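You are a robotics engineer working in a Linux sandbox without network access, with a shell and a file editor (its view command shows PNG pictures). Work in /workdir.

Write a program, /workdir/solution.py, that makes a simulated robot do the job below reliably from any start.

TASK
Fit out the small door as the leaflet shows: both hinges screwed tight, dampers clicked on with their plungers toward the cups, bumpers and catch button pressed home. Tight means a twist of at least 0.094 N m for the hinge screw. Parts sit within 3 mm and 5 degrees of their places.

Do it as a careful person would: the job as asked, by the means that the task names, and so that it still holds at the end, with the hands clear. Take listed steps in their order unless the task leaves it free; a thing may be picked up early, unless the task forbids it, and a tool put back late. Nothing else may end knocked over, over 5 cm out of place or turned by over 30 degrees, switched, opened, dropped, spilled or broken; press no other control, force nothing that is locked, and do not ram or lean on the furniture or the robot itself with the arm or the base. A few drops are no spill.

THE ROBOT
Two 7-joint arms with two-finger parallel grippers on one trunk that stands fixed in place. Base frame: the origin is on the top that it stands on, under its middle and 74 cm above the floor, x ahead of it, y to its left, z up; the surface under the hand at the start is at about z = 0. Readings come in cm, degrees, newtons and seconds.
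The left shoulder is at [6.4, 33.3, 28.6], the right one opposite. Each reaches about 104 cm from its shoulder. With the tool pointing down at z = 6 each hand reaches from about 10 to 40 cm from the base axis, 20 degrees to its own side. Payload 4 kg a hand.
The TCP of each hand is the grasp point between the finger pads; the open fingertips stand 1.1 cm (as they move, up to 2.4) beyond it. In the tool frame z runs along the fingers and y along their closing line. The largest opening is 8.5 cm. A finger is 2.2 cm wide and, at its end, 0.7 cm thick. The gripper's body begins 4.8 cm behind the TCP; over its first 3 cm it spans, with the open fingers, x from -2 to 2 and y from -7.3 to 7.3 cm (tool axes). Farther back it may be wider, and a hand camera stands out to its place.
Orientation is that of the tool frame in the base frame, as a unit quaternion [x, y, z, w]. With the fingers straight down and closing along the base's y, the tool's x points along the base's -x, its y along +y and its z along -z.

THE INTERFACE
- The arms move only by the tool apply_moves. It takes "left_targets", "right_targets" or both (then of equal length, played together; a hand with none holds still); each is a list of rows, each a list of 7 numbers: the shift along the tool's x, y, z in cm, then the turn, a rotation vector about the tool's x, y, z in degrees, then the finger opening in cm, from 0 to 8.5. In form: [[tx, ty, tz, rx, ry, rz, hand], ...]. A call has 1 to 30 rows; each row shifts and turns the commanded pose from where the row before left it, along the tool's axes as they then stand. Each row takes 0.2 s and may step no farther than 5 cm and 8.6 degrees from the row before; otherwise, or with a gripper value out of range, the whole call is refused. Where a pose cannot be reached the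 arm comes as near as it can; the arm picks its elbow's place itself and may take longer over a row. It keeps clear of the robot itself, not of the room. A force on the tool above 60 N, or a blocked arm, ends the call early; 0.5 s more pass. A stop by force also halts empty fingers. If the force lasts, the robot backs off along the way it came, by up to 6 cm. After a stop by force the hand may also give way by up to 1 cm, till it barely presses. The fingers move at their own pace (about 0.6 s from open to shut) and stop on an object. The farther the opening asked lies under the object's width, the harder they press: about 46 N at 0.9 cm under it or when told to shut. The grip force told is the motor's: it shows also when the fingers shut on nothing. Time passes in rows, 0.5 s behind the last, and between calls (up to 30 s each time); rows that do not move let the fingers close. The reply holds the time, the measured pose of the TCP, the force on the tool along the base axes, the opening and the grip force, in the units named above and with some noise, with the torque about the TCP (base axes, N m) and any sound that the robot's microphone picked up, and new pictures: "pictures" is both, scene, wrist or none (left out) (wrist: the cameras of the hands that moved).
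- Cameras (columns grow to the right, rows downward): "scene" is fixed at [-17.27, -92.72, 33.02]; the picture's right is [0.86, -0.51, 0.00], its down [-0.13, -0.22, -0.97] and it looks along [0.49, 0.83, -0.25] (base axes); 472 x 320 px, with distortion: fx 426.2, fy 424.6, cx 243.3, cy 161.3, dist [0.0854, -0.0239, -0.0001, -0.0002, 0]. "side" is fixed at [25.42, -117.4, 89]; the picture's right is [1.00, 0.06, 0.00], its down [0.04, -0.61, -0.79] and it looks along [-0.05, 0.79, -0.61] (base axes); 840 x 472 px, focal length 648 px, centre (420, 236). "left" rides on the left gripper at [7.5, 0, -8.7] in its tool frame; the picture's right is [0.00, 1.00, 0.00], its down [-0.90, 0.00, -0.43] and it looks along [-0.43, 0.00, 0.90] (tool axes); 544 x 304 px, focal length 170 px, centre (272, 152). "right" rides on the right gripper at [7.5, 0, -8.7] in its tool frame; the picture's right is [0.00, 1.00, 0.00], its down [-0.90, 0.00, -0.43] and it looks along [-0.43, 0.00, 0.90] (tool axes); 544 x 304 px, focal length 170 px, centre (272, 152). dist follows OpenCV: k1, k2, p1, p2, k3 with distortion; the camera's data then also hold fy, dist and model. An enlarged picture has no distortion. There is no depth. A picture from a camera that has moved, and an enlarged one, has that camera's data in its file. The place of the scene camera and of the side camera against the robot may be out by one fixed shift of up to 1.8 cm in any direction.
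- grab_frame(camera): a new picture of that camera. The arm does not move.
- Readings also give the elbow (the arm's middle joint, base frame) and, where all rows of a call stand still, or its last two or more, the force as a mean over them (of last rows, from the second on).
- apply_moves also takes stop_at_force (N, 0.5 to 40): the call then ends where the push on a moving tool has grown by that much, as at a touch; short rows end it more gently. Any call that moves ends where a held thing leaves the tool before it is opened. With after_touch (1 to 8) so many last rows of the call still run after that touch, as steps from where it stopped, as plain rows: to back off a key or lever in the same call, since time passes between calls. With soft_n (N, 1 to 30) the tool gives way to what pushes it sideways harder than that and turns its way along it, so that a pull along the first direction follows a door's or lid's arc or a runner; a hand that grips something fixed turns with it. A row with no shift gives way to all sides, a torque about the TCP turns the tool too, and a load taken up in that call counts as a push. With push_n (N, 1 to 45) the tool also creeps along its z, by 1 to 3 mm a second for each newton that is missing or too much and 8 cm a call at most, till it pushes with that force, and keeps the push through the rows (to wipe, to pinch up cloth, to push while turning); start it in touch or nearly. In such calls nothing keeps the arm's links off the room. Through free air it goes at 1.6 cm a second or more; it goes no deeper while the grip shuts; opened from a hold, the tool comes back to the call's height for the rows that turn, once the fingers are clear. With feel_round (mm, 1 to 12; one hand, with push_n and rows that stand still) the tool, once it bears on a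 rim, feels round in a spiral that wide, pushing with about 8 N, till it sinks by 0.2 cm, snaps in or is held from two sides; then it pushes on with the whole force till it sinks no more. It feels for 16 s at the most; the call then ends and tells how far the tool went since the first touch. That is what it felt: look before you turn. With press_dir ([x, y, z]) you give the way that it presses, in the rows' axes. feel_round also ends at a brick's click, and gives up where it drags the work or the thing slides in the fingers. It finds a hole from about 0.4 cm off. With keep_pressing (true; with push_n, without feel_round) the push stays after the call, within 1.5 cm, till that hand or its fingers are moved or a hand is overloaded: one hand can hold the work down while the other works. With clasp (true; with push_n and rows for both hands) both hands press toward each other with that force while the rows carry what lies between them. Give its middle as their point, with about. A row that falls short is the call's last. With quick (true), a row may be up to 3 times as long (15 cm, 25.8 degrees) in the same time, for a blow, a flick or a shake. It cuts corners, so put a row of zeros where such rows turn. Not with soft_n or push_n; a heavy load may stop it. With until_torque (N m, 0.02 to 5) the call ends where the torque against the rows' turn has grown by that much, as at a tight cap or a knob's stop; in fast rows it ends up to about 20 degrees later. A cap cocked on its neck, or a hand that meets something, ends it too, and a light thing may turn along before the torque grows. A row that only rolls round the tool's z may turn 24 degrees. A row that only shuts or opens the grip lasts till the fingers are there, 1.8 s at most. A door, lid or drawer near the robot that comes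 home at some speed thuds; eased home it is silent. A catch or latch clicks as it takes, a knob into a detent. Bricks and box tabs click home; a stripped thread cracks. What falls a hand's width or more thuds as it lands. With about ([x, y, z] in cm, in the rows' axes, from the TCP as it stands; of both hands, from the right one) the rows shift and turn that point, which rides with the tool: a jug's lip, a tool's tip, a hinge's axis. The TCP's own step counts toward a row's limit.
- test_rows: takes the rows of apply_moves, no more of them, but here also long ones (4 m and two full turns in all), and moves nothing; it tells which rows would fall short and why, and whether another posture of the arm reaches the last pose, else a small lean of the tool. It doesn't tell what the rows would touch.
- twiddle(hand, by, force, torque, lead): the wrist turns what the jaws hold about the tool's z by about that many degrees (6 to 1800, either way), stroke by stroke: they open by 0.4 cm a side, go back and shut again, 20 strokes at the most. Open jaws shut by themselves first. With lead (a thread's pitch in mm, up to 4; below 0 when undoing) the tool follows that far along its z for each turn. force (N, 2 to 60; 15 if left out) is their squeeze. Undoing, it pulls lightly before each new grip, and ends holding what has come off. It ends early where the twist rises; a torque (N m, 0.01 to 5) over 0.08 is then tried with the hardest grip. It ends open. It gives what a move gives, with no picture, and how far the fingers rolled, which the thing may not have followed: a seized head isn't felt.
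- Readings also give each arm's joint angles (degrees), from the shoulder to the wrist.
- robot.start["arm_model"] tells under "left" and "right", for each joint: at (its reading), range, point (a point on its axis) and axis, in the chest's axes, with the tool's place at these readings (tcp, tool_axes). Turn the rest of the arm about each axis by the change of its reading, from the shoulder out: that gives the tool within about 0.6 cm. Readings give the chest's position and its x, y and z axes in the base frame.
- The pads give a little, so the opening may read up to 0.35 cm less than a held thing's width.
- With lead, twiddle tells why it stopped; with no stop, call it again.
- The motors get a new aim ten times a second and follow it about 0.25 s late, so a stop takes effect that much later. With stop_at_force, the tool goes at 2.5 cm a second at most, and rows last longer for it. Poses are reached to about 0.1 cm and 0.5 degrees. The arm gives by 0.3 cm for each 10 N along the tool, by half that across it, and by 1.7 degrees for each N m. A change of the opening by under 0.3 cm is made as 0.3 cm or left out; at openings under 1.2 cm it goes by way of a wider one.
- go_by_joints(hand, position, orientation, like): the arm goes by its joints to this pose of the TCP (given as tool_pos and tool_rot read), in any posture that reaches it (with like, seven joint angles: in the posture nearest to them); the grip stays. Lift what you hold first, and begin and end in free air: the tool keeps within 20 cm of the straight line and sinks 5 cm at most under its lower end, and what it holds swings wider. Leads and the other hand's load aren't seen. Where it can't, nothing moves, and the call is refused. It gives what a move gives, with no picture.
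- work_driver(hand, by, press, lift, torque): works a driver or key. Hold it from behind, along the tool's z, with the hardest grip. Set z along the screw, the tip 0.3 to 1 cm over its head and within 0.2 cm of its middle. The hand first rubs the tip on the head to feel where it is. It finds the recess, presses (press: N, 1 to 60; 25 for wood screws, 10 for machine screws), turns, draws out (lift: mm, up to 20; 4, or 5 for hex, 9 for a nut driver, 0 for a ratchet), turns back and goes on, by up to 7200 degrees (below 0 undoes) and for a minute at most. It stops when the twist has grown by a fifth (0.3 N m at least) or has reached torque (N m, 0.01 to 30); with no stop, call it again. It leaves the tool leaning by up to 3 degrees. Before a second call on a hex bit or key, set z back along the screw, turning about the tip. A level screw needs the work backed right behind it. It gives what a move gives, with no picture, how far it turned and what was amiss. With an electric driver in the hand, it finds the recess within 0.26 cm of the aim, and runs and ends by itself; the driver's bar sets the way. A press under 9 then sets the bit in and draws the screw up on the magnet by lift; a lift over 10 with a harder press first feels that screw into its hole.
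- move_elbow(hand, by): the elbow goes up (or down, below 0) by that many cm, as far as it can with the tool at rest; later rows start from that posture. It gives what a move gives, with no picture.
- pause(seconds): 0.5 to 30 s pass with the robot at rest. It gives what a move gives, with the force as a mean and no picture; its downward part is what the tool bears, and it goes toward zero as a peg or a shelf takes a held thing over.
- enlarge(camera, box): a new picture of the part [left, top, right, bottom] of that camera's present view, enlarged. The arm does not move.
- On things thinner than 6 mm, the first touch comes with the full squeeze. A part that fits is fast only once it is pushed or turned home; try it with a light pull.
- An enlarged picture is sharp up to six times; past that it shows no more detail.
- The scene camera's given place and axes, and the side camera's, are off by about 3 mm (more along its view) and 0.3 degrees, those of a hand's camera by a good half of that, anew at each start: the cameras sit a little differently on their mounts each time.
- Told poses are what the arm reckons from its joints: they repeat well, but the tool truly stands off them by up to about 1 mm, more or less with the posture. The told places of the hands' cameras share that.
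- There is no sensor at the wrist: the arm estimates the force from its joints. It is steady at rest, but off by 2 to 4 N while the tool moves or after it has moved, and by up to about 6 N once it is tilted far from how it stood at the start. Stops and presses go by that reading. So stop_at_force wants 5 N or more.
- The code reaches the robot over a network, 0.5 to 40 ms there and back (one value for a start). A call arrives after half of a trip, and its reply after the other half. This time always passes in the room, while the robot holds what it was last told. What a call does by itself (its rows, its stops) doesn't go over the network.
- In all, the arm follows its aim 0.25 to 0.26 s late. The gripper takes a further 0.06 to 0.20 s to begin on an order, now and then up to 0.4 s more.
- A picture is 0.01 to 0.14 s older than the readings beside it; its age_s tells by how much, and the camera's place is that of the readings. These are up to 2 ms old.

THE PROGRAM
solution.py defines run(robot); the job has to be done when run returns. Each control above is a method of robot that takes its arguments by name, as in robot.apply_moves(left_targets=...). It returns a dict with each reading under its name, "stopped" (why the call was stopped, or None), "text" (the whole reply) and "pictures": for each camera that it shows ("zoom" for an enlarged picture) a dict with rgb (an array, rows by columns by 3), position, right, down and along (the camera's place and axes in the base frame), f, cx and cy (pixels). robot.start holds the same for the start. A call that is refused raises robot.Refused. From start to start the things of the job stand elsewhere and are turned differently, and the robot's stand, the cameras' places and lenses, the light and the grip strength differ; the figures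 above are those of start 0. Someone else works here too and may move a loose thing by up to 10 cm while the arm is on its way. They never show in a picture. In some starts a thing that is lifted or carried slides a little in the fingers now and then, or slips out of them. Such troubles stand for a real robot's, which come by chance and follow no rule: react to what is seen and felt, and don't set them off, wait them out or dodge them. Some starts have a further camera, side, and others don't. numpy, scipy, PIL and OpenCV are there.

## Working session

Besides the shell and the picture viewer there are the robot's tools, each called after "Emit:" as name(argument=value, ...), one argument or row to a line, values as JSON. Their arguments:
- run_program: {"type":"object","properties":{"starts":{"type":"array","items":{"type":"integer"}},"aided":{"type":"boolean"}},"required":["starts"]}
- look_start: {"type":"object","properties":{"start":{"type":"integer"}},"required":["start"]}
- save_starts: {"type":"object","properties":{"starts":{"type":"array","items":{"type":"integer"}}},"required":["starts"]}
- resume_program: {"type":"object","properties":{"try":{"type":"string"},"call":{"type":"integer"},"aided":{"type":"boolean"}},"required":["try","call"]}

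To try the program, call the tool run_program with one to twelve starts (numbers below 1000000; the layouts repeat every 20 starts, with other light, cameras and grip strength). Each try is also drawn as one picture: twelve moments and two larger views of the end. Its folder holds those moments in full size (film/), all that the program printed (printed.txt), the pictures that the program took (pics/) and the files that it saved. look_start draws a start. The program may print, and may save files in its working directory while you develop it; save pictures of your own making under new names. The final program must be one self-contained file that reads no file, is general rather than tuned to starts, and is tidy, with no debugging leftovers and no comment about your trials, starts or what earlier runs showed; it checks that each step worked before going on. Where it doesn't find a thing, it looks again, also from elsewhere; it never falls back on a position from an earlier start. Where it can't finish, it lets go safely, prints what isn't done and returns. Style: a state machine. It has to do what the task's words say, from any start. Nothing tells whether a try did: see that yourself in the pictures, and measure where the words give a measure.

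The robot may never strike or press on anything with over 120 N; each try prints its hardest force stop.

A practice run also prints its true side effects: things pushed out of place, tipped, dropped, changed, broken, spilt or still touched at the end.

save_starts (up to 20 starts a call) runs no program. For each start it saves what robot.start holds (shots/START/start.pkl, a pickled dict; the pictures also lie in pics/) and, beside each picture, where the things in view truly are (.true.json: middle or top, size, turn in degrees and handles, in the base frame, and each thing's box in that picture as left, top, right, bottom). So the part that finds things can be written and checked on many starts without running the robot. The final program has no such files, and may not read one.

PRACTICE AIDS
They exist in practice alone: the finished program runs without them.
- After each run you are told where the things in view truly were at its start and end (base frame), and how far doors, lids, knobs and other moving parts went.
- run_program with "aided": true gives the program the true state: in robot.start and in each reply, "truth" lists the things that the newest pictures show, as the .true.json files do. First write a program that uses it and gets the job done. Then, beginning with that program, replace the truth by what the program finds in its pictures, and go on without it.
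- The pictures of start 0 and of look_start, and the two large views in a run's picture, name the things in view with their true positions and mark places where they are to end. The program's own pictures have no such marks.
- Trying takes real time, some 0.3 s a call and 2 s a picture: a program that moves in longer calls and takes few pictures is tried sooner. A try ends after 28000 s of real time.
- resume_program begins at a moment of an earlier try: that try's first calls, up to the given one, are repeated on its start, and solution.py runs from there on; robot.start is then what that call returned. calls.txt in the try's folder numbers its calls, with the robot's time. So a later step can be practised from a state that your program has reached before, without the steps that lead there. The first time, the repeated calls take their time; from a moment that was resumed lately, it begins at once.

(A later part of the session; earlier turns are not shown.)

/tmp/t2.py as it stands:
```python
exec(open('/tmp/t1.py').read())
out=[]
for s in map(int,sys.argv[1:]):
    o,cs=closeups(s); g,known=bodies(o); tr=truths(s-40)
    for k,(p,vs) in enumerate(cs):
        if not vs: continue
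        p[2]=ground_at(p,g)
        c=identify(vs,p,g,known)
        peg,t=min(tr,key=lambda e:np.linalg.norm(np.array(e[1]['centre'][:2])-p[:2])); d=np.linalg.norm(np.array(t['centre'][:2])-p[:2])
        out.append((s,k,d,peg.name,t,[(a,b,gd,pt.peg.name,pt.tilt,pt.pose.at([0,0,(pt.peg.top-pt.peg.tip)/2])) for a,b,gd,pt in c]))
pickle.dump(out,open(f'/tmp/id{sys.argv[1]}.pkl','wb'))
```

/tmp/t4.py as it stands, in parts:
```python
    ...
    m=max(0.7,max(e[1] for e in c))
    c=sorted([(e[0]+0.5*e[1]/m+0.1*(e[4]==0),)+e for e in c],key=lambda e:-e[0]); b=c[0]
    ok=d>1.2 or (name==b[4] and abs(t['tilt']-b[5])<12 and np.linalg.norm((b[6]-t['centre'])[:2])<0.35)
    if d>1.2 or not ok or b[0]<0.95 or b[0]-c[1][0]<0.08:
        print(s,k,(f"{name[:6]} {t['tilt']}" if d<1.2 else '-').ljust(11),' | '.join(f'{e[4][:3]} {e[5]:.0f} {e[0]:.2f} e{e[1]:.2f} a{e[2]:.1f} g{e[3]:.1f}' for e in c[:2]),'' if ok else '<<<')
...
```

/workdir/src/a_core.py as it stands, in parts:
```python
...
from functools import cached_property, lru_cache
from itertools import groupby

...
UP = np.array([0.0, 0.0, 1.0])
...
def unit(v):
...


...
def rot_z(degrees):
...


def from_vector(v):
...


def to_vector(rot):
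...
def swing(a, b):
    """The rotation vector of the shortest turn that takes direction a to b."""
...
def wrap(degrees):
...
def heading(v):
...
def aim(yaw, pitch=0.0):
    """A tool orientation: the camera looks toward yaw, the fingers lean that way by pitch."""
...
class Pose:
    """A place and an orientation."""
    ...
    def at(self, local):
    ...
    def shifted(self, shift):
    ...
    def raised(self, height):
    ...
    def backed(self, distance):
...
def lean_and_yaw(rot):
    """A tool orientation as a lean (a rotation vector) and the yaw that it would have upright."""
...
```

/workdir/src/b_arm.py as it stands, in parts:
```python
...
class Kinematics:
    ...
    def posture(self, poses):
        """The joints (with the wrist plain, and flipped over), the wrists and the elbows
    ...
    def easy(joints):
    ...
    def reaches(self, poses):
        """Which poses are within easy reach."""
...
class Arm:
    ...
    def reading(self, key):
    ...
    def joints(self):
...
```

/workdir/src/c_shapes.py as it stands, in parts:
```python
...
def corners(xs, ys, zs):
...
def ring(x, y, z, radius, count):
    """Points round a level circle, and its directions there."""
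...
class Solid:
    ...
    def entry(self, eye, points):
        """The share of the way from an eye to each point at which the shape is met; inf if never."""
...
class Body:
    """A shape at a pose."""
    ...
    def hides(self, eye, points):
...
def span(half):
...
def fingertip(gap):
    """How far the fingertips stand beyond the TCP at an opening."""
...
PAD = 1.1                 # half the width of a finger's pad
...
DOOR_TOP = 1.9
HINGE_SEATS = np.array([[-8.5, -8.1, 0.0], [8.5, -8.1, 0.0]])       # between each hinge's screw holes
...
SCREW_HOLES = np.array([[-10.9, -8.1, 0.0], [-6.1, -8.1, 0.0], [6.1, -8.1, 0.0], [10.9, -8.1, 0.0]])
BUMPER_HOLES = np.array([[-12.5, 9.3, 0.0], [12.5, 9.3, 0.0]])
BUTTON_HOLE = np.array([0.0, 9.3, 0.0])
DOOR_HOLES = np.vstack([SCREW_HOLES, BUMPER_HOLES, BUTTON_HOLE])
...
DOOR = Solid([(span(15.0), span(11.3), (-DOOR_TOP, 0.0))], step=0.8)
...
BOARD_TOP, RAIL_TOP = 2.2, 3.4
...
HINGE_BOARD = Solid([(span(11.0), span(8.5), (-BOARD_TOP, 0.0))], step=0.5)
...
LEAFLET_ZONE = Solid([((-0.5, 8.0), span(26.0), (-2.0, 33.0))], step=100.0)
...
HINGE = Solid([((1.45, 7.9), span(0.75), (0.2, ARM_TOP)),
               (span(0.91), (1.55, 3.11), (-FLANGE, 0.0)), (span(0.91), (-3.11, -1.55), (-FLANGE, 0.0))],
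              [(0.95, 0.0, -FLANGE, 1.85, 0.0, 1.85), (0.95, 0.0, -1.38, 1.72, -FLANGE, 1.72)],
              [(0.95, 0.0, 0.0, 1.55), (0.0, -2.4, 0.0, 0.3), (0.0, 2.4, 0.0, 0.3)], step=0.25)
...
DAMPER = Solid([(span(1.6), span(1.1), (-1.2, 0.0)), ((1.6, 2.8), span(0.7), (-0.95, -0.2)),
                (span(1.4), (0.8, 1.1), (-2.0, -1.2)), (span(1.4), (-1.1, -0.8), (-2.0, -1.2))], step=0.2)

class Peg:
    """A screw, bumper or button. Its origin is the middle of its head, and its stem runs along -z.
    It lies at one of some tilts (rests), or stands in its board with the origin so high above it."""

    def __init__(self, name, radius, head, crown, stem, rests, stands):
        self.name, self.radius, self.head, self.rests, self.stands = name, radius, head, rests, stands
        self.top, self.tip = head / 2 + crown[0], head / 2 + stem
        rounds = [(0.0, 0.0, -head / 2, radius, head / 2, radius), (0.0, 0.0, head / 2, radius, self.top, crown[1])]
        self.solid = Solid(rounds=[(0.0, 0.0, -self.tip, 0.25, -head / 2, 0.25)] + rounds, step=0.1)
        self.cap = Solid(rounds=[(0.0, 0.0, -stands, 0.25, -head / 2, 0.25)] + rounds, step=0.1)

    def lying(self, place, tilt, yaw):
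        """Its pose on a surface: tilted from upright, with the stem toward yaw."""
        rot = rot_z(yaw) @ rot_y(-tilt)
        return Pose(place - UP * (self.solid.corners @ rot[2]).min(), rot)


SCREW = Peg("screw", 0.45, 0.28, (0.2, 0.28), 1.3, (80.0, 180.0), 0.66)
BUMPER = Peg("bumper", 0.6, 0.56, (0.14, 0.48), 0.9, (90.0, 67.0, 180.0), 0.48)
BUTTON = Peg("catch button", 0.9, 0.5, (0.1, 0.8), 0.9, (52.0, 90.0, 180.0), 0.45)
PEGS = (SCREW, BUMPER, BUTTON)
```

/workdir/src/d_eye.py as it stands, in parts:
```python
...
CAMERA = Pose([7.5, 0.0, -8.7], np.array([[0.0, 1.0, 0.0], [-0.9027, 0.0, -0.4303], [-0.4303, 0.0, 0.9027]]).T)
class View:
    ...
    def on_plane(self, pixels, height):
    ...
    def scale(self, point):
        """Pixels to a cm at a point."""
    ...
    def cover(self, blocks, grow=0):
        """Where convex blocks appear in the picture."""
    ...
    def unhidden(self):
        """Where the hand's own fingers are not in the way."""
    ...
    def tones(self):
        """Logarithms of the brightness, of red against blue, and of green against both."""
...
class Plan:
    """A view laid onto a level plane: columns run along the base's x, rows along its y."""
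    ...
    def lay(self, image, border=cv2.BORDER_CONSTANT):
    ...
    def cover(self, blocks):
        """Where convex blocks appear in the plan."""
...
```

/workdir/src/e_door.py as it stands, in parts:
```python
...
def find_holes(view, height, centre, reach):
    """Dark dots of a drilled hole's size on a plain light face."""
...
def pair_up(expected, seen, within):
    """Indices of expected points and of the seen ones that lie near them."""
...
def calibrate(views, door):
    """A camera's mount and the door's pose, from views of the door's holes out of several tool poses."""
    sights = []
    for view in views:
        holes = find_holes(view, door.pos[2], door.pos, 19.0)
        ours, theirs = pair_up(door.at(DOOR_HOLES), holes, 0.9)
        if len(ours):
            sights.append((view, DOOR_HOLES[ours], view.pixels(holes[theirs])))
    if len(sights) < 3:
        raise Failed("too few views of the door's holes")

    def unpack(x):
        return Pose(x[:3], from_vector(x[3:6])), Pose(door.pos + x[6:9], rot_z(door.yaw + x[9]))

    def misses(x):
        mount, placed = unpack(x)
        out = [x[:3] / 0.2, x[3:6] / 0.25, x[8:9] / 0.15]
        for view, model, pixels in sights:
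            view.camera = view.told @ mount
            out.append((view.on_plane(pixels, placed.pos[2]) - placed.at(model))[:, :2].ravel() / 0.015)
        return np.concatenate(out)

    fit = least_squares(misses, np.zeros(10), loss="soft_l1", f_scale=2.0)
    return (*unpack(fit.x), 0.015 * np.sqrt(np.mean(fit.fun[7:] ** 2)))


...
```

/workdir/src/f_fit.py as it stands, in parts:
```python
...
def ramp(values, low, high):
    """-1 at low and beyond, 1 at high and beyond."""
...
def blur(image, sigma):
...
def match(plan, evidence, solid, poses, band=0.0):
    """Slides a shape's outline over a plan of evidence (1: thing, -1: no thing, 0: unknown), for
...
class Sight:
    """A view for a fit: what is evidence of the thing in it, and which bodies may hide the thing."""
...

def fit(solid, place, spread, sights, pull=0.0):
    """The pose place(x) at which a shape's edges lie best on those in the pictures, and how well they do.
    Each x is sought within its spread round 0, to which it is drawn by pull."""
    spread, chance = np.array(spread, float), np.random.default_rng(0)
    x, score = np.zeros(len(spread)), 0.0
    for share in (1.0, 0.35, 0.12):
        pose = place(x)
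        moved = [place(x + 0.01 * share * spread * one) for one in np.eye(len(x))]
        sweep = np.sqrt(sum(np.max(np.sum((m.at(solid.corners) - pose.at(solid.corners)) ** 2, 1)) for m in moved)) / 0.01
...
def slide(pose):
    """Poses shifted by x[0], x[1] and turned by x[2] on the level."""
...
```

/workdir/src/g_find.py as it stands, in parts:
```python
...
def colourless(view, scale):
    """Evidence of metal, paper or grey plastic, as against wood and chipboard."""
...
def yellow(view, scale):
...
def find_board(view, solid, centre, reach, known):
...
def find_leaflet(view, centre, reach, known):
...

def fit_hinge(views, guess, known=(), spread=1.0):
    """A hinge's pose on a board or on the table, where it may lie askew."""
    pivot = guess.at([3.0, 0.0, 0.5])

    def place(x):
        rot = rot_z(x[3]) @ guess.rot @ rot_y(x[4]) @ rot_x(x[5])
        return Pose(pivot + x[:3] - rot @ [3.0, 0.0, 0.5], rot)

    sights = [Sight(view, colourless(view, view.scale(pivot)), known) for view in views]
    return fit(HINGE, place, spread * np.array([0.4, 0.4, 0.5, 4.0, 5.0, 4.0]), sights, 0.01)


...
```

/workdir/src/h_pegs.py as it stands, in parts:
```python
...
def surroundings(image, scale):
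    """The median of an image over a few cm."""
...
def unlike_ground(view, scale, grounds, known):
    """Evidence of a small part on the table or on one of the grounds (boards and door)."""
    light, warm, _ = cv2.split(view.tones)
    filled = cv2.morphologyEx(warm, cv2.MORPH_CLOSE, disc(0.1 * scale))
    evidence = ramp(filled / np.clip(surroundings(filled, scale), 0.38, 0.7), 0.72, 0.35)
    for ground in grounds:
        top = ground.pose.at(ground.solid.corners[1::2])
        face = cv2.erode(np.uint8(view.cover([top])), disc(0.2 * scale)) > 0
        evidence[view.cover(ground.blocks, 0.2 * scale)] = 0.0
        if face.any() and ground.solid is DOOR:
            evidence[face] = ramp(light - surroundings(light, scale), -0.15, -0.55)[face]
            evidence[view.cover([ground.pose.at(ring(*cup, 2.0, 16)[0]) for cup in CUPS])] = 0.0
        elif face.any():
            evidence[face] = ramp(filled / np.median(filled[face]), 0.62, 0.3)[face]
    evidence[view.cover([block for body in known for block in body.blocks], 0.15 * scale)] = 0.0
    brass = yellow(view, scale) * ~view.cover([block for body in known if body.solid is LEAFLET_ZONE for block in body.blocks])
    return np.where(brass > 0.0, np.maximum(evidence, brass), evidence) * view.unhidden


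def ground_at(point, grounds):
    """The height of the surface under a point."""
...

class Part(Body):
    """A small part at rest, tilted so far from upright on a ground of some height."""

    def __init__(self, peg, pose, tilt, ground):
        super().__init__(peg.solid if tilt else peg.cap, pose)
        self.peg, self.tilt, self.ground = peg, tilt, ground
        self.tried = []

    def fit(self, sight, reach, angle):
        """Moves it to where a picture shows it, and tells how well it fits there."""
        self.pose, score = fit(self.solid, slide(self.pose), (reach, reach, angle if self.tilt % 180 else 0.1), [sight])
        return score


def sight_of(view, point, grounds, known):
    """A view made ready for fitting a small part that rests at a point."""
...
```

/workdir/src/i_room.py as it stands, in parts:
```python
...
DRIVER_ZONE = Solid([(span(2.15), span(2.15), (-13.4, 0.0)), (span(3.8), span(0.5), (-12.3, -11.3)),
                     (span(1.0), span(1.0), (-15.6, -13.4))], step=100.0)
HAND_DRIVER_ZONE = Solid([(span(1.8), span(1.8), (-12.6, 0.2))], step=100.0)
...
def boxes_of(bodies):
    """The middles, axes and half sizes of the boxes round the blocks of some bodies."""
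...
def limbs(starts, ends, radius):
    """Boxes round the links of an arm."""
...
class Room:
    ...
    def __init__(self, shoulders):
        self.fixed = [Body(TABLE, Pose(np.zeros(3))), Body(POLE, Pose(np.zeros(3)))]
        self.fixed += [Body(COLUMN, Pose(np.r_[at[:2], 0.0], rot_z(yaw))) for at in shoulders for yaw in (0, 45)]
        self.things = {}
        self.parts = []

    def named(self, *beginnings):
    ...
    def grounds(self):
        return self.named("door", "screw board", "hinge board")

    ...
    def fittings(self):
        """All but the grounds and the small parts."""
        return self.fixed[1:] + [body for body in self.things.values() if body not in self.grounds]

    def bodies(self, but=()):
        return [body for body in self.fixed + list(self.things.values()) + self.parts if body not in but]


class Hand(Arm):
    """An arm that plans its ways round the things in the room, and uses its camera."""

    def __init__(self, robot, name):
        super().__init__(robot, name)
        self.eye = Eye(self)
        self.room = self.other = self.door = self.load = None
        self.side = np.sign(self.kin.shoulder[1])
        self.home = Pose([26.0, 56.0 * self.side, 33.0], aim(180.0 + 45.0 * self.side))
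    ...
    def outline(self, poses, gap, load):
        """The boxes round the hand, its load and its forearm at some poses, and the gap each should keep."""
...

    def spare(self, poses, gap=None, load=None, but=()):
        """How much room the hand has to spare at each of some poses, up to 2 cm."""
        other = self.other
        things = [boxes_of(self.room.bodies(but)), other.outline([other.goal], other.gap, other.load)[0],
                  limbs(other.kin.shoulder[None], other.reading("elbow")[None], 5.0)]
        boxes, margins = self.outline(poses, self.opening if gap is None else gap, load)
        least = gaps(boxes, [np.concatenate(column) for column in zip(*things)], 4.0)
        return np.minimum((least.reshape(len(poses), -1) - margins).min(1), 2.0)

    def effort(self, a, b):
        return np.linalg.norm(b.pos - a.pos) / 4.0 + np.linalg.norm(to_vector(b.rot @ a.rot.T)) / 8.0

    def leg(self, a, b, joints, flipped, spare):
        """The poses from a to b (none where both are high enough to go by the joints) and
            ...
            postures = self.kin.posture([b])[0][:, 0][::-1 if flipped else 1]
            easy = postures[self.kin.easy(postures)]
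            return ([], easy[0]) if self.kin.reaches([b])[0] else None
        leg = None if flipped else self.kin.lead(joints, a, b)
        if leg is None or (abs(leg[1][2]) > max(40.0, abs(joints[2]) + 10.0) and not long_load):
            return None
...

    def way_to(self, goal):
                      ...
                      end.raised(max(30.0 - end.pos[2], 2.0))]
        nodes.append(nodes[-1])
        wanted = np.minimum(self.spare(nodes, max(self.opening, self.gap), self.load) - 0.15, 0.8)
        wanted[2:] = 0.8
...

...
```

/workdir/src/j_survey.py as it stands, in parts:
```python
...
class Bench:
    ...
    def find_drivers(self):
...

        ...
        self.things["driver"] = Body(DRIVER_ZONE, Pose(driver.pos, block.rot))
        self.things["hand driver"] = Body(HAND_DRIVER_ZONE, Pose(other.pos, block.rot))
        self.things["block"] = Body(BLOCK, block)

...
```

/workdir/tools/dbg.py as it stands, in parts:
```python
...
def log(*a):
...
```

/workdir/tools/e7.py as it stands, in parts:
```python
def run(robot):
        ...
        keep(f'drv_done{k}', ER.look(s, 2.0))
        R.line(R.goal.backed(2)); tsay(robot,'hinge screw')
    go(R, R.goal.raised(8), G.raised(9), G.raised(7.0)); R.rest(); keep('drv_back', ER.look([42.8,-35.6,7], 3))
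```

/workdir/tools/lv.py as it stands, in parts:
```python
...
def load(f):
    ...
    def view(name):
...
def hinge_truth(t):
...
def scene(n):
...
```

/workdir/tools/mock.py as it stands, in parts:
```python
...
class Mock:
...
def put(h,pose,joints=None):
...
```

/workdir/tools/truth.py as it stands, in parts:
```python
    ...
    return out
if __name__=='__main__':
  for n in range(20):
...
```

```bash
cd /workdir; cat runs/024_*/log.txt; tail -1 runs/024_start40/calls.txt; cat > /tmp/t7.py <<'E'
exec(open('/workdir/tools/lv.py').read())
import re
for s in (40,54):
  d=f'/workdir/runs/024_start{s}'
  for l in open(d+'/log.txt'):
    if 'calib' not in l: continue
    names=re.findall(r'v\d+',l); x=[float(a) for a in re.findall(r'-?\d+\.\d*',l.split(']',2)[2])]
    door=Pose(x[6:9],rot_z(x[9])); m=Pose(x[:3],from_vector(x[3:6])); print(s)
    for n in names:
        v=load(f'{d}/{n}.pkl'); v.rgb=np.float32(v.rgb); v.camera=v.told@m
        h=find_holes(v,door.pos[2],door.pos,19); a,b=pair_up(door.at(DOOR_HOLES),h,0.9)
        print(' ',n,v.tool.pos,v.rgb.shape[:2],a,((h[b]-door.at(DOOR_HOLES)[a])[:,:2]*100).round().astype(int).tolist())
E
python3 /tmp/t7.py
```

```text
[33 73s] calib ['v0023', 'v0026', 'v0029', 'v0033'] [ 0.07 -0.03 -0.29] [-0.01  0.19 -0.04] [30.8  -7.24  1.87] 90.56 0.007
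[50 104s] calib ['v0037', 'v0042', 'v0046', 'v0050'] [-0.1  -0.    0.01] [-0.01 -0.29  0.9 ] [30.71 -7.31  1.85] 89.52 0.02
[74 129s] CHECKPOINT survey
[28 64s] calib ['v0017', 'v0021', 'v0024', 'v0028'] [0.19 0.15 0.38] [-0.09 -0.01 -0.01] [31.08 -2.52  2.05] 0.88 0.022
[46 95s] calib ['v0033', 'v0037', 'v0042', 'v0046'] [ 0.09 -0.09 -0.04] [-0.08 -0.22  0.44] [31.16 -2.2   1.82] 0.21 0.021
[62 113s] CHECKPOINT survey
[28 64s] calib ['v0017', 'v0021', 'v0025', 'v0028'] [ 0.06 -0.08  0.03] [-0.13 -0.16 -0.11] [20.28  5.79  1.73] 92.32 0.007
[45 95s] calib ['v0032', 'v0037', 'v0041', 'v0045'] [ 0.23 -0.03  0.  ] [-0.04  0.04 -0.19] [20.11  5.9   1.83] 92.61 0.004
[61 114s] CHECKPOINT survey
74 128.9 s enlarge
40
  v0023 [30.64 -6.02 30.72] (608, 544) [0 1 2 3 4 5 6] [[0, -1], [-1, -1], [0, -1], [0, -1], [0, -1], [0, -1], [-1, -1]]
  v0026 [22.39 -8.07 29.37] (304, 544) [0 1 2 3 4 5 6] [[0, 1], [0, 1], [0, 1], [0, 1], [0, 1], [1, 1], [0, 1]]
  v0029 [31.54  1.47 29.36] (304, 544) [0 1 2 6] [[-1, -1], [-1, -1], [-1, -2], [0, -2]]
  v0033 [37.   -8.7  30.05] (608, 544) [0 1 2 3 4 5 6] [[1, -2], [1, -2], [1, -1], [0, 0], [0, -1], [-1, -1], [0, -1]]
40
  v0037 [31.95 -7.27 30.69] (304, 544) [0 1 2 3 4 5 6] [[0, -1], [1, -1], [1, 1], [2, 1], [1, 0], [-1, 0], [0, -1]]
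  v0042 [32.74  5.87 27.51] (608, 544) [0 1 2 3 4 5 6] [[-4, 0], [-4, -1], [-3, -1], [-3, 0], [0, 6], [-2, -2], [-2, 1]]
  v0046 [35.29 -8.79 30.27] (304, 544) [1 2 3 4 5 6] [[0, 4], [-1, 4], [-1, 2], [1, 3], [3, -1], [1, 2]]
  v0050 [ 27.82 -12.73  30.01] (608, 544) [0 1 2 3 4 5 6] [[2, -4], [2, -3], [2, -1], [2, -1], [2, -2], [1, -2], [1, -2]]
54
  v0017 [30.71 -1.15 30.68] (608, 544) [0 1 2 3 4 5 6] [[-2, 3], [-2, 3], [0, 3], [1, 2], [2, 0], [-3, 0], [1, -2]]
  v0021 [22.64 -3.94 29.33] (608, 544) [0 1 2 3 4 5 6] [[2, 1], [0, 1], [1, 0], [2, 0], [4, -2], [-1, -1], [0, -2]]
  v0024 [31.04  6.38 29.44] (304, 544) [0 1 2 3 4 5 6] [[-3, -1], [-2, -1], [2, -1], [4, -1], [-1, 6], [3, 5], [1, 5]]
  v0028 [37.32 -3.32 30.01] (608, 544) [0 1 2 3 4 5 6] [[-1, -2], [0, -3], [1, -1], [1, -1], [1, -1], [-1, -3], [1, -1]]
54
  v0033 [32.26 -2.37 30.69] (608, 544) [0 1 2 3 4 5 6] [[0, 0], [0, -1], [0, -1], [1, -1], [1, -2], [0, -2], [0, -2]]
  v0037 [32.12 10.73 27.31] (304, 544) [0 1 2 3 4 5 6] [[-1, 2], [-3, 1], [-3, -1], [-2, -2], [-3, -2], [-4, 1], [-6, 0]]
  v0042 [39.4  -4.63 29.32] (608, 544) [0 1 2 3 4 5 6] [[-2, 4], [-1, 5], [1, 6], [1, 6], [3, 1], [0, 4], [2, 3]]
  v0046 [28.44 -8.09 30.07] (608, 544) [0 1 2 3 4 5 6] [[0, -3], [0, -2], [1, -2], [1, -2], [0, -2], [0, -1], [0, -1]]
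```

```bash
cd /workdir; python3 - <<'E'
s=open('src/e_door.py').read()
s=s.replace('''            out.append((view.on_plane(pixels, placed.pos[2]) - placed.at(model))[:, :2].ravel() / 0.015)
''','''            miss = (view.on_plane(pixels, placed.pos[2]) - placed.at(model))[:, :2]
            out += [(miss - miss.mean(0)).ravel() / 0.04, miss.mean(0) / 0.04]
''').replace("x[:3] / 0.2, x[3:6] / 0.25, x[8:9] / 0.15","x[:3] / 0.15, x[3:6] / 0.18, x[8:9] / 0.1").replace("0.015 * np.sqrt","0.04 * np.sqrt")
s=s.replace("return Pose(x[:3], from_vector(x[3:6])), Pose(door.pos + x[6:9], rot_z(door.yaw + x[9]))","return Pose(x[:3], from_vector(x[3:6])), Pose(door.pos + x[6:9], rot_z(door.yaw + x[9]))")
open('src/e_door.py','w').write(s)
s=open('src/h_pegs.py').read()
s=s.replace('''    evidence = ramp(filled / np.clip(surroundings(filled, scale), 0.38, 0.7), 0.72, 0.35)
''','''    if scale > 25.0:
        evidence = ramp(blur(warm, 0.02 * scale) / np.clip(surroundings(warm, scale), 0.3, 0.9), 0.92, 0.6)
    else:
        evidence = ramp(filled / np.clip(surroundings(filled, scale), 0.38, 0.7), 0.72, 0.35)
''').replace('''        evidence[view.cover(ground.blocks, 0.2 * scale)] = 0.0
''','''        evidence[view.cover(ground.blocks, (0.35 if ground.solid is DOOR else 0.2) * scale)] = 0.0
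''').replace("ring(*cup, 2.0, 16)","ring(*cup, 2.2, 16)")
open('src/h_pegs.py','w').write(s)
E
cat > /tmp/t7.py <<'E'
exec(open('/workdir/tools/lv.py').read())
import re
for s in (40,54,55):
  d=f'/workdir/runs/024_start{s}'
  for l in open(d+'/log.txt'):
    if 'calib' not in l: continue
    names=re.findall(r'v\d+',l); x=[float(a) for a in re.findall(r'-?\d+\.\d*',l.split(']',2)[2])]
    vs=[load(f'{d}/{n}.pkl') for n in names]
    for v in vs: v.rgb=np.float32(v.rgb)
    m,dd,miss=calibrate(vs,Pose([x[6],x[7],1.9],rot_z(x[9]))); print(s,m.pos,to_vector(m.rot),dd.pos,round(dd.yaw,2),round(miss,3))
E
python3 /tmp/t7.py; (python3 /tmp/t2.py 40 41 44 49 52 & python3 /tmp/t2.py 53 54 55 57 59; wait); sed -i 's/0.1\*(e\[4\]==0)/0.25*(e[4]==0)/; s/b\[0\]<0.95/b[0]<1.05/' /tmp/t4.py; python3 /tmp/t4.py
```

```text
40 [ 0.09 -0.02 -0.26] [0.03 0.13 0.04] [30.8  -7.25  1.85] 90.46 0.005
40 [-0.1   0.01 -0.01] [ 0.01 -0.05  0.05] [30.71 -7.31  1.86] 90.41 0.014
54 [0.15 0.13 0.39] [-0.09  0.04  0.  ] [31.08 -2.52  2.03] 0.87 0.018
54 [ 0.04 -0.06 -0.06] [-0.04 -0.   -0.02] [31.15 -2.2   1.84] 0.73 0.01
55 [-0.01  0.01 -0.07] [-0.06 -0.08 -0.04] [20.29  5.79  1.84] 92.28 0.006
55 [ 0.18 -0.   -0.01] [-0.01  0.05 -0.02] [20.11  5.9   1.86] 92.45 0.005
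40 0 -           bum 180 0.27 e0.28 a-0.0 g0.0 | bum 90 0.26 e0.27 a-0.0 g0.0 
40 1 -           bum 90 0.30 e0.32 a-0.0 g0.0 | bum 67 0.29 e0.29 a0.0 g0.0 
40 2 -           scr 80 0.33 e0.44 a-0.2 g0.0 | scr 80 0.32 e0.43 a-0.2 g0.0 
40 3 -           bum 180 0.38 e0.38 a-0.0 g0.0 | scr 180 0.38 e0.39 a-0.0 g0.0 
40 8 screw 80    scr 80 -0.27 e0.11 a-0.5 g0.0 | scr 180 -0.29 e0.01 a-0.4 g0.0 <<<
41 0 -           scr 80 0.06 e0.25 a-0.3 g0.0 | scr 80 -0.11 e0.22 a-0.5 g0.0 
41 6 screw 80    scr 80 1.03 e0.70 a0.5 g0.0 | scr 80 0.56 e0.43 a0.2 g0.0 
41 8 -           cat 52 1.44 e0.94 a2.5 g1.0 | cat 90 1.00 e0.57 a2.2 g1.0 
44 0 -           scr 80 0.23 e0.26 a-0.0 g0.0 | scr 80 0.22 e0.26 a-0.1 g0.0 
44 1 -           scr 180 -0.41 e0.08 a-0.7 g0.0 | scr 80 -0.48 e0.09 a-0.8 g0.0 
44 9 -           cat 180 1.25 e0.75 a1.7 g1.0 | cat 90 0.88 e0.49 a1.3 g0.9 
44 10 -           scr 80 0.21 e0.26 a-0.1 g0.0 | scr 80 0.20 e0.27 a-0.1 g0.0 
49 7 -           scr 180 0.14 e0.21 a-0.1 g0.0 | scr 80 0.09 e0.12 a-0.0 g0.0 
49 8 -           scr 80 -0.17 e0.16 a-0.5 g0.0 | scr 180 -0.21 e0.13 a-0.5 g0.0 
52 0 -           scr 80 0.05 e0.20 a-0.2 g0.0 | scr 80 0.05 e0.20 a-0.2 g0.0 
53 0 -           scr 80 0.24 e0.34 a-0.1 g0.0 | scr 80 0.21 e0.31 a-0.1 g0.0 
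54 3 screw 80    scr 80 0.97 e0.67 a0.4 g0.0 | scr 80 0.49 e0.41 a0.1 g0.0 
54 4 screw 80    scr 80 1.00 e0.72 a0.4 g0.0 | scr 80 0.70 e0.50 a0.3 g0.0 
57 6 -           scr 80 0.16 e0.31 a-0.2 g0.0 | scr 80 0.15 e0.30 a-0.2 g0.0 
59 0 -           bum 67 0.10 e0.20 a-0.1 g0.0 | scr 80 0.03 e0.20 a-0.2 g0.0 
59 5 screw 80    scr 80 0.81 e0.61 a0.3 g0.0 | scr 80 0.64 e0.48 a0.2 g0.0 
86
```

```bash
cd /workdir; python3 - <<'E'
s=open('src/h_pegs.py').read()
s=s[:s.index('class Part(Body):')]
s=s.replace('''    light, warm, _ = cv2.split(view.tones)
    filled =''','''    light, warm, _ = cv2.split(np.where(view.unhidden[..., None], view.tones, np.median(view.tones[view.unhidden], axis=0)))
    filled =''')
s+='''def sight_of(view, point, room):
    """A view made ready for fitting a small part that rests at a point."""
    evidence = unlike_ground(view, view.scale(point), room.grounds, room.fittings)
    return Sight(view, evidence, room.fittings + [body for body in room.grounds if body.pose.pos[2] > point[2] + 0.1])


def identify(views, point, room):
    """The small part that some close views show at a point, or None."""
    sights = [sight_of(view, point, room) for view in views]
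    plan = Plan(views[0], point[2] + 0.5, point, 2.4, 0.06)
    laid = plan.lay(blur(sights[0].layers[..., 2], 0.02 * views[0].scale(point)))
    brass = [yellow(view, view.scale(point)) > 0.0 for view in views]
    readings = []
    for peg in PEGS:
        for tilt in peg.rests + ((0.0,) if point[2] == BOARD_TOP else ()):
            poses = [peg.lying(point, tilt, yaw) for yaw in range(0, 360, 12 if tilt % 180 else 360)]
            found = match(plan, laid, peg.solid if tilt else peg.cap, poses if tilt else [Pose(point + peg.stands * UP)], 0.12)
            for _, pose in found[:1] + [entry for entry in found if abs(wrap(entry[1].yaw - found[0][1].yaw)) > 70][:1]:
                part = Part(peg, pose, tilt, point[2])
                edges = [part.fit(sights[0], 0.3, 16.0)]
                twins = [part] + [Part(peg, part.pose, tilt, point[2]) for _ in sights[1:]]
                edges += [twin.fit(sight, 0.25, 5.0) for twin, sight in zip(twins[1:], sights[1:])]
                masks = [view.cover(twin.blocks) & view.unhidden for view, twin in zip(views, twins)]
                areas = [sight.layers[mask, 2].sum() / sight.view.scale(point) ** 2 for sight, mask in zip(sights, masks)]
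                gold = max(is_brass[mask].sum() / (mask.sum() + 1.0) for is_brass, mask in zip(brass, masks))
                if (gold > 0.3) == (peg is BUTTON):
                    readings.append((np.mean(edges) + 0.25 * (not tilt), np.mean(areas), part))
    largest = max([0.7] + [area for _, area, _ in readings])
    scores = [edges + 0.5 * area / largest for edges, area, _ in readings]
    best = readings[np.argmax(scores)] if scores and max(scores) > 0.6 else None
    return best[2] if best and best[1] > 0.1 else None
'''
open('src/h_pegs.py','w').write(s)

open('src/h_things.py','w').write('''

# ----------------------------------------------------------------------------- the things to be fitted

FIT, PASS, MOVE = range(3)      # a grasp serves to fit a thing, to pass it to the other hand, or only to move it


class Grasp:
    """A way to hold a thing: the tool's pose in the thing's frame and the width between the pads.
    A point of the thing lies between the pads, x off their middle and depth behind their tips."""

    def __init__(self, rot, point, x, depth, width, slack):
        self.tool = Pose(point - rot @ [x, 0.0, fingertip(width) - depth], rot)
        self.point, self.width, self.opening = np.array(point, float), width, width + slack
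        self.tips = self.tool.at(corners(span(PAD), (0.0,), (fingertip(width),)))
        self.use, self.cost = FIT, 0.6 * abs(x)

    def serving(self, use, cost=0.0):
        self.use, self.cost = use, self.cost + cost
        return self


class Hinge(Body):
    name = "hinge"

    def __init__(self, pose, ground):
        super().__init__(HINGE, pose)
        self.ground, self.tried = ground, []

    def grasps(self):
        for yaw, pitch, along, x in product((0, 180), (0, -10, 10, -20, 20, -30, 30, -40), (3.6, 4.6), (0.0, 0.5)):
            yield Grasp(aim(yaw, pitch), (along, 0.0, 0.95), x * np.sign(pitch), 0.6, 1.5, 1.8).serving(FIT, along - 3.6)

    def refit(self, view, room):
        self.pose, score = fit_hinge([view], self.pose, room.fittings, (0.5, 0.5, 0.1, 4.0, 1.0, 1.0))
        return score


class Damper(Body):
    name = "damper"

    def __init__(self, pose, ground):
        super().__init__(DAMPER, pose)
        self.ground, self.tried = ground, []

    def grasps(self):
        for yaw, pitch in product((0, 180), (0, -10, 10, -20, 20, -30, 30, -40)):
            yield Grasp(aim(yaw, pitch), (0.0, 0.0, -0.5), 0.01 * pitch, 0.45, 2.2, 1.2)

    def refit(self, view, room):
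        sight = Sight(view, colourless(view, view.scale(self.pose.pos)), room.fittings)
        self.pose, score = fit(DAMPER, slide(self.pose), (0.5, 0.5, 5.0), [sight])
        return score


class Part(Body):
    """A screw, bumper or button at rest, tilted so far from upright on a ground of some height."""

    def __init__(self, peg, pose, tilt, ground):
        super().__init__(peg.solid if tilt else peg.cap, pose)
        self.peg, self.name, self.tilt, self.ground, self.tried = peg, peg.name, tilt, ground, []

    def fit(self, sight, reach, angle):
        """Moves it to where a picture shows it, and tells how well it fits there."""
        self.pose, score = fit(self.solid, slide(self.pose), (reach, reach, angle if self.tilt % 180 else 0.1), [sight])
        return score

    def refit(self, view, room):
        return self.fit(sight_of(view, np.r_[self.pose.pos[:2], self.ground], room), 0.45, 12.0)

    def grasps(self):
        peg, inward, lies = self.peg, self.pose.rot.T, self.tilt % 180
        along = heading(self.pose.rot[:, 2]) if lies else self.pose.yaw
        for yaw, pitch, x in product(range(0, 360, 90 if lies else 20), (0, -10, 10, -20, 20, -30, 30, -40, 40, -50, 50),
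                                     (0.0, -0.45, 0.45, -0.85, 0.85)):
            rot = inward @ aim(along + yaw, pitch)
            if lies and yaw % 180:
                yield Grasp(rot, (0.0, 0.0, -peg.head), x, 0.27, peg.length, 0.9).serving(MOVE, 3.0)
                continue
            head = Grasp(rot, (0.0, 0.0, 0.0), x, max(0.25, 0.4 * peg.radius * bool(lies)), 2.0 * peg.radius, 0.9)
            upright = rot[2, 2] < -0.7 and head.tips[:, 2].min() + peg.tip > 0.7
            yield head.serving(FIT if upright else MOVE, 2.0 * upright * (1.0 + rot[2, 2]))
            stem = Grasp(rot, (0.0, 0.0, 0.28 - peg.tip), x, 0.28, STEM, 1.0)
            if self.tilt == 180.0 and stem.tips[:, 2].max() < -peg.head / 2 - 0.22:
                yield stem.serving(PASS)
        if 60.0 < self.tilt < 100.0:
            point = np.array([0.0, 0.0, 0.3 - peg.tip])
            depth = min(0.4, self.pose.at(point)[2] - self.ground - 0.03)
            for yaw, side in ((0.0, 1.0), (180.0, -1.0)):
                x = side * (PAD - (0.42 if peg is SCREW else 0.3 if self.tilt > 80.0 else 0.15))
                yield Grasp(inward @ aim(along + yaw), point, x, depth, STEM, 1.0).serving(PASS, -0.5 * side)

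    def offered(self, across):
        """The grasp on its head from straight above, with the pads' edges along a direction."""
        edge = unit(np.r_[across[:2], 0.0])
        return Grasp(np.column_stack([edge, np.cross(-UP, edge), -UP]), (0.0, 0.0, 0.0), 0.0, 0.22, 2.0 * self.peg.radius, 0.7)
''')
s=open('src/a_core.py').read().replace("from itertools import groupby","from itertools import groupby, product"); open('src/a_core.py','w').write(s)
s=open('src/c_shapes.py').read()
s=s.replace("head / 2 + stem\n","head / 2 + stem\n        self.length = self.top + self.tip\n").replace("class Peg:","STEM = 0.5                # how thick the stem of a screw, bumper or button is\n\n\nclass Peg:").replace("-self.tip, 0.25, -head / 2, 0.25)","-self.tip, STEM / 2, -head / 2, STEM / 2)").replace("-stands, 0.25, -head / 2, 0.25)","-stands, STEM / 2, -head / 2, STEM / 2)")
open('src/c_shapes.py','w').write(s)
s=open('src/g_find.py').read()
s=s.replace("def fit_hinge(views, guess, known=(), spread=1.0):","def fit_hinge(views, guess, known, spread=(0.4, 0.4, 0.5, 4.0, 5.0, 4.0)):").replace("spread * np.array([0.4, 0.4, 0.5, 4.0, 5.0, 4.0]), sights","spread, sights")
open('src/g_find.py','w').write(s)
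s=open('src/i_room.py').read()
s=s.replace('''    def spare(self, poses, gap=None, load=None, but=()):
        """How much room the hand has to spare at each of some poses, up to 2 cm."""
        other = self.other
        things = [boxes_of(self.room.bodies(but)), other.outline([other.goal], other.gap, other.load)[0],
                  limbs(other.kin.shoulder[None], other.reading("elbow")[None], 5.0)]
''','''    def spare(self, poses, gap=None, load=None, but=(), alone=False):
        """How much room the hand has to spare at each of some poses, up to 2 cm; if alone,
        once the other hand is parked."""
        other = self.other
        elbow = other.kin.posture([other.home])[2] if alone else other.reading("elbow")[None]
        things = [boxes_of(self.room.bodies(but)), limbs(other.kin.shoulder[None], elbow, 5.0),
                  other.outline([other.home if alone else other.goal], other.gap, other.load)[0]]
''')
s=s.replace('''    def effort(self, a, b):''','''    def access(self, poses, gap, ground, but=()):
        """The room to spare beside the hand as it comes down to each of some poses over a ground
        of some height; below 0 where it can't."""
        spare = np.full(len(poses), -1.0)
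        under = [body for body in [self.room.fixed[0]] + self.room.grounds if body.pose.pos[2] < ground + 0.1]
        fine = np.nonzero(self.kin.reaches(poses) & self.kin.reaches([hover(pose) for pose in poses]))[0]
        if len(fine):
            fine = fine[self.spare([poses[k].raised(0.2) for k in fine], gap, None, but, True) > 0.0]
        if len(fine):
            path = [step for k in fine for step in (poses[k], poses[k].raised(1.0), hover(poses[k]))]
            spare[fine] = self.spare(path, gap, None, [*but, *under], True).reshape(-1, 3).min(1)
        return spare

    def view_cost(self, pose, points):
        """How badly the camera sees some points from a tool pose."""
        eye = pose.at(CAMERA.pos)
        hidden = np.any([body.hides(eye, points) for body in self.room.fittings + self.room.grounds], axis=0).mean()
        return 6.0 * hidden + 0.06 * max(0.0, np.linalg.norm(swing(UP, eye - points.mean(0))) - 30.0)

    def effort(self, a, b):''')
s=s.replace('''class Hand(Arm):''','''def hover(pose):
    """Where the tool waits, and looks, before it comes down to a pose."""
    return pose.backed(2.0).raised(1.3)


class Hand(Arm):''')
s=s.replace('''            easy = postures[self.kin.easy(postures)]
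            return ([], easy[0]) if self.kin.reaches([b])[0] else None
''','''            easy = postures[self.kin.easy(postures)]
            if self.kin.reaches([b])[0] and (easy[0, 5] * joints[5] > 0.0 or min(a.pos[2], b.pos[2]) > 35.0):
                return [], easy[0]
''').replace("        nodes.append(nodes[-1])\n","        nodes.append(goal.raised(max(37.0 - goal.pos[2], 2.0)))\n")
s=s.replace('''        self.parts = []
''','''        self.loose = []
''').replace("self.parts if body","self.loose if body").replace("and the small parts","and the loose things")
open('src/i_room.py','w').write(s)
open('src/k_handle.py','w').write('''

# ----------------------------------------------------------------------------- handling things

class Handler(Bench):
    """Picks things up, passes them from hand to hand and puts them down."""

    def seatings(self, hand, grasp, seats, ground):
        """The tool poses (each with a cost) that bring a thing in a grasp to one of some seats, best first."""
        poses = [seat @ grasp.tool for seat in seats]
        spares = hand.access(poses, grasp.opening, ground)
        options = [(2.0 * max(0.0, 0.8 - spare) + hand.view_cost(hover(pose), seat.pos[None] + 0.3 * UP), pose)
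                   for seat, pose, spare in zip(seats, poses, spares) if spare > 0.1]
        return sorted(options, key=lambda option: option[0])

    def ways_to_take(self, thing, seats):
        """Yields the hands and grasps that bring a thing nearer to one of some seats, best first."""
        grasps, options = list(thing.grasps()), []
        grasps = [grasp for grasp in grasps if thing.pose.at(grasp.tips)[:, 2].min() > thing.ground + 0.02]
        for hand, opening in product(self.hands, {grasp.opening for grasp in grasps}):
            some = [grasp for grasp in grasps if grasp.opening == opening]
            poses = [thing.pose @ grasp.tool for grasp in some]
            for grasp, pose, spare in zip(some, poses, hand.access(poses, opening, thing.ground, [thing])):
                if spare > 0.0:
                    cost = 5.0 * grasp.use + grasp.cost + 12.0 * max(0.0, 0.4 - spare) + 0.5 * max(0.0, 1.5 - spare)
                    cost += 0.03 * np.linalg.norm(lean_and_yaw(pose.rot)[0]) + 0.02 * np.linalg.norm(pose.pos - hand.kin.shoulder)
                    cost += hand.view_cost(hover(pose), thing.pose.at(0.8 * thing.solid.middles))
                    cost += sum(4.0 * (hand is who and np.linalg.norm(to_vector(rot.T @ pose.rot)) < 25.0)
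                                for who, rot in thing.tried)
                    options.append((cost, hand, grasp))
        for _, hand, grasp in sorted(options, key=lambda option: option[0]):
            if grasp.use == FIT and not self.seatings(hand, grasp, seats, DOOR_TOP):
                continue
            if grasp.use == PASS and not self.seatings(hand.other, thing.offered((1.0, 0.0)), seats, DOOR_TOP):
                continue
            yield hand, grasp
''')
E
cat > /tmp/t8.py <<'E'
exec(open('/workdir/tools/mock.py').read())
import time
def world(n):
    o,T,view,g,known=scene(n); B=Handler(Mock(n)); th=B.things
    th['door'],th['screw board']=g; th['block']=known[0]; th['driver']=Body(DRIVER_ZONE,Pose(known[1].pose.pos,known[0].pose.rot)); th['hand driver']=Body(HAND_DRIVER_ZONE,Pose(known[2].pose.pos,known[0].pose.rot))
    th['leaflet']=Body(LEAFLET_ZONE,find_leaflet(view('L2'),(50,0),40,[g[0]]) or find_leaflet(view('L1'),(50,0),40,[g[0]]) or Pose([90,0,0]))
    th['hinge board']=Body(HINGE_BOARD,find_board(view('L1'),HINGE_BOARD,(30,28),30,[g[0]]))
    for h in B.hands: put(h,h.home)
    lo=B.room.loose
    for t in T('soft'): 
        p=hinge_truth(t); lo.append(Hinge(p,ground_at(p.pos,B.room.grounds)))
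    for t in T('clip'): lo.append(Damper(Pose([*t['centre'][:2],4.7],rot_z(t['yaw']+90)),2.2))
    for peg,nm in ((SCREW,'hinge screw'),(BUMPER,'push-in'),(BUTTON,'catch')):
        for t in T(nm):
            c=np.array(t['centre'])
            if c[2]>2: lo.append(Part(peg,Pose([*c[:2],2.2+peg.stands]),0.0,2.2)); continue
            tilt=min(peg.rests,key=lambda r:abs(r-t['tilt'])); 
            ev=[(v,unlike_ground(v,v.scale(c),g,known)) for v in map(view,('R1','R2','R3'))]
            poses=[peg.lying(c*[1,1,0],tilt,y) for y in range(0,360,10 if tilt%180 else 360)]
            poses=[p.shifted((c-p.at([0,0,(peg.top-peg.tip)/2]))*[1,1,0]) for p in poses]
            p=max(poses,key=lambda p:sum(e[v.cover(Body(peg.solid,p).blocks)].sum() for v,e in ev))
            lo.append(Part(peg,p,tilt,0.0))
    return B
if __name__=='__main__':
  for n in map(int,sys.argv[1:]):
    B=world(n); door=B.things['door'].pose; out=[]; t0=time.time()
    for th in B.room.loose:
        if isinstance(th,Part):
            holes={SCREW:SCREW_HOLES,BUMPER:BUMPER_HOLES,BUTTON:[BUTTON_HOLE]}[th.peg]
            sets=[[Pose(door.at(holes[0])+UP*(th.peg.tip-0.3*(th.peg is not SCREW)),rot_z(y)) for y in range(0,360,20)]]
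        else:
            sets=[[door@Pose(HINGE_SEATS[k]+[0,0,.25],rot_z(-90))@(Pose([4.9,0,2.9],rot_z(180)) if th.name=='damper' else Pose([0,0,0]))] for k in (0,1)]
        r=[]
        for seats in sets:
            w=next(B.ways_to_take(th,seats),None)
            if w is None: r.append('NONE'); continue
            h,gr=w; p=th.pose@gr.tool
            r.append(f"{h.name[0].upper()}{'FPM'[gr.use]}{'l' if gr.width==getattr(getattr(th,'peg',0),'length',0) and gr.use==MOVE and gr.cost>=3 else ''}{np.linalg.norm(lean_and_yaw(p.rot)[0]):.0f}/{h.access([p],gr.opening,th.ground,[th])[0]:.1f}")
        out.append(f"{th.name[:2]}{int(th.tilt) if isinstance(th,Part) else ''}:"+','.join(r))
    print(n,' '.join(out),f'{time.time()-t0:.0f}s',flush=True)
E
(python3 /tmp/t8.py 0 1 2 3 4 5 6 7 8 9 > /tmp/o1 2>&1 & python3 /tmp/t8.py 10 11 12 13 14 15 16 17 18 19 > /tmp/o2 2>&1; wait); cat /tmp/o1 /tmp/o2
```

```text
0 hi:LF3/2.0,LF3/2.0 hi:LF3/2.0,LF3/2.0 da:RF0/2.0,RF0/2.0 da:LF0/2.0,LF0/2.0 sc0:RF20/2.0 sc80:RM10/2.0 sc80:LM10/0.4 sc80:RM40/1.2 bu90:RMl0/0.5 bu90:NONE ca0:RF0/1.7 1s
1 hi:LF28/0.4,LF28/0.4 hi:LF3/2.0,LF3/2.0 da:LF10/2.0,LF10/2.0 da:LF10/2.0,LF10/2.0 sc80:RMl30/0.6 sc80:LM30/0.5 sc80:RM30/0.7 sc80:LM10/0.2 bu90:NONE bu90:LMl10/0.4 ca52:NONE 1s
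Traceback (most recent call last):
  File "/tmp/t8.py", line 26, in <module>
    B=world(n); door=B.things['door'].pose; out=[]; t0=time.time()
  File "/tmp/t8.py", line 11, in world
    p=hinge_truth(t); lo.append(Hinge(p,ground_at(p.pos,B.room.grounds)))
                                        ~~~~~~~~~^^^^^^^^^^^^^^^^^^^^^^
  File "<string>", line 1016, in ground_at
AttributeError: 'NoneType' object has no attribute 'local'
Traceback (most recent call last):
  File "/tmp/t8.py", line 26, in <module>
    B=world(n); door=B.things['door'].pose; out=[]; t0=time.time()
  File "/tmp/t8.py", line 11, in world
    p=hinge_truth(t); lo.append(Hinge(p,ground_at(p.pos,B.room.grounds)))
                                        ~~~~~~~~~^^^^^^^^^^^^^^^^^^^^^^
  File "<string>", line 1016, in ground_at
AttributeError: 'NoneType' object has no attribute 'local'
```

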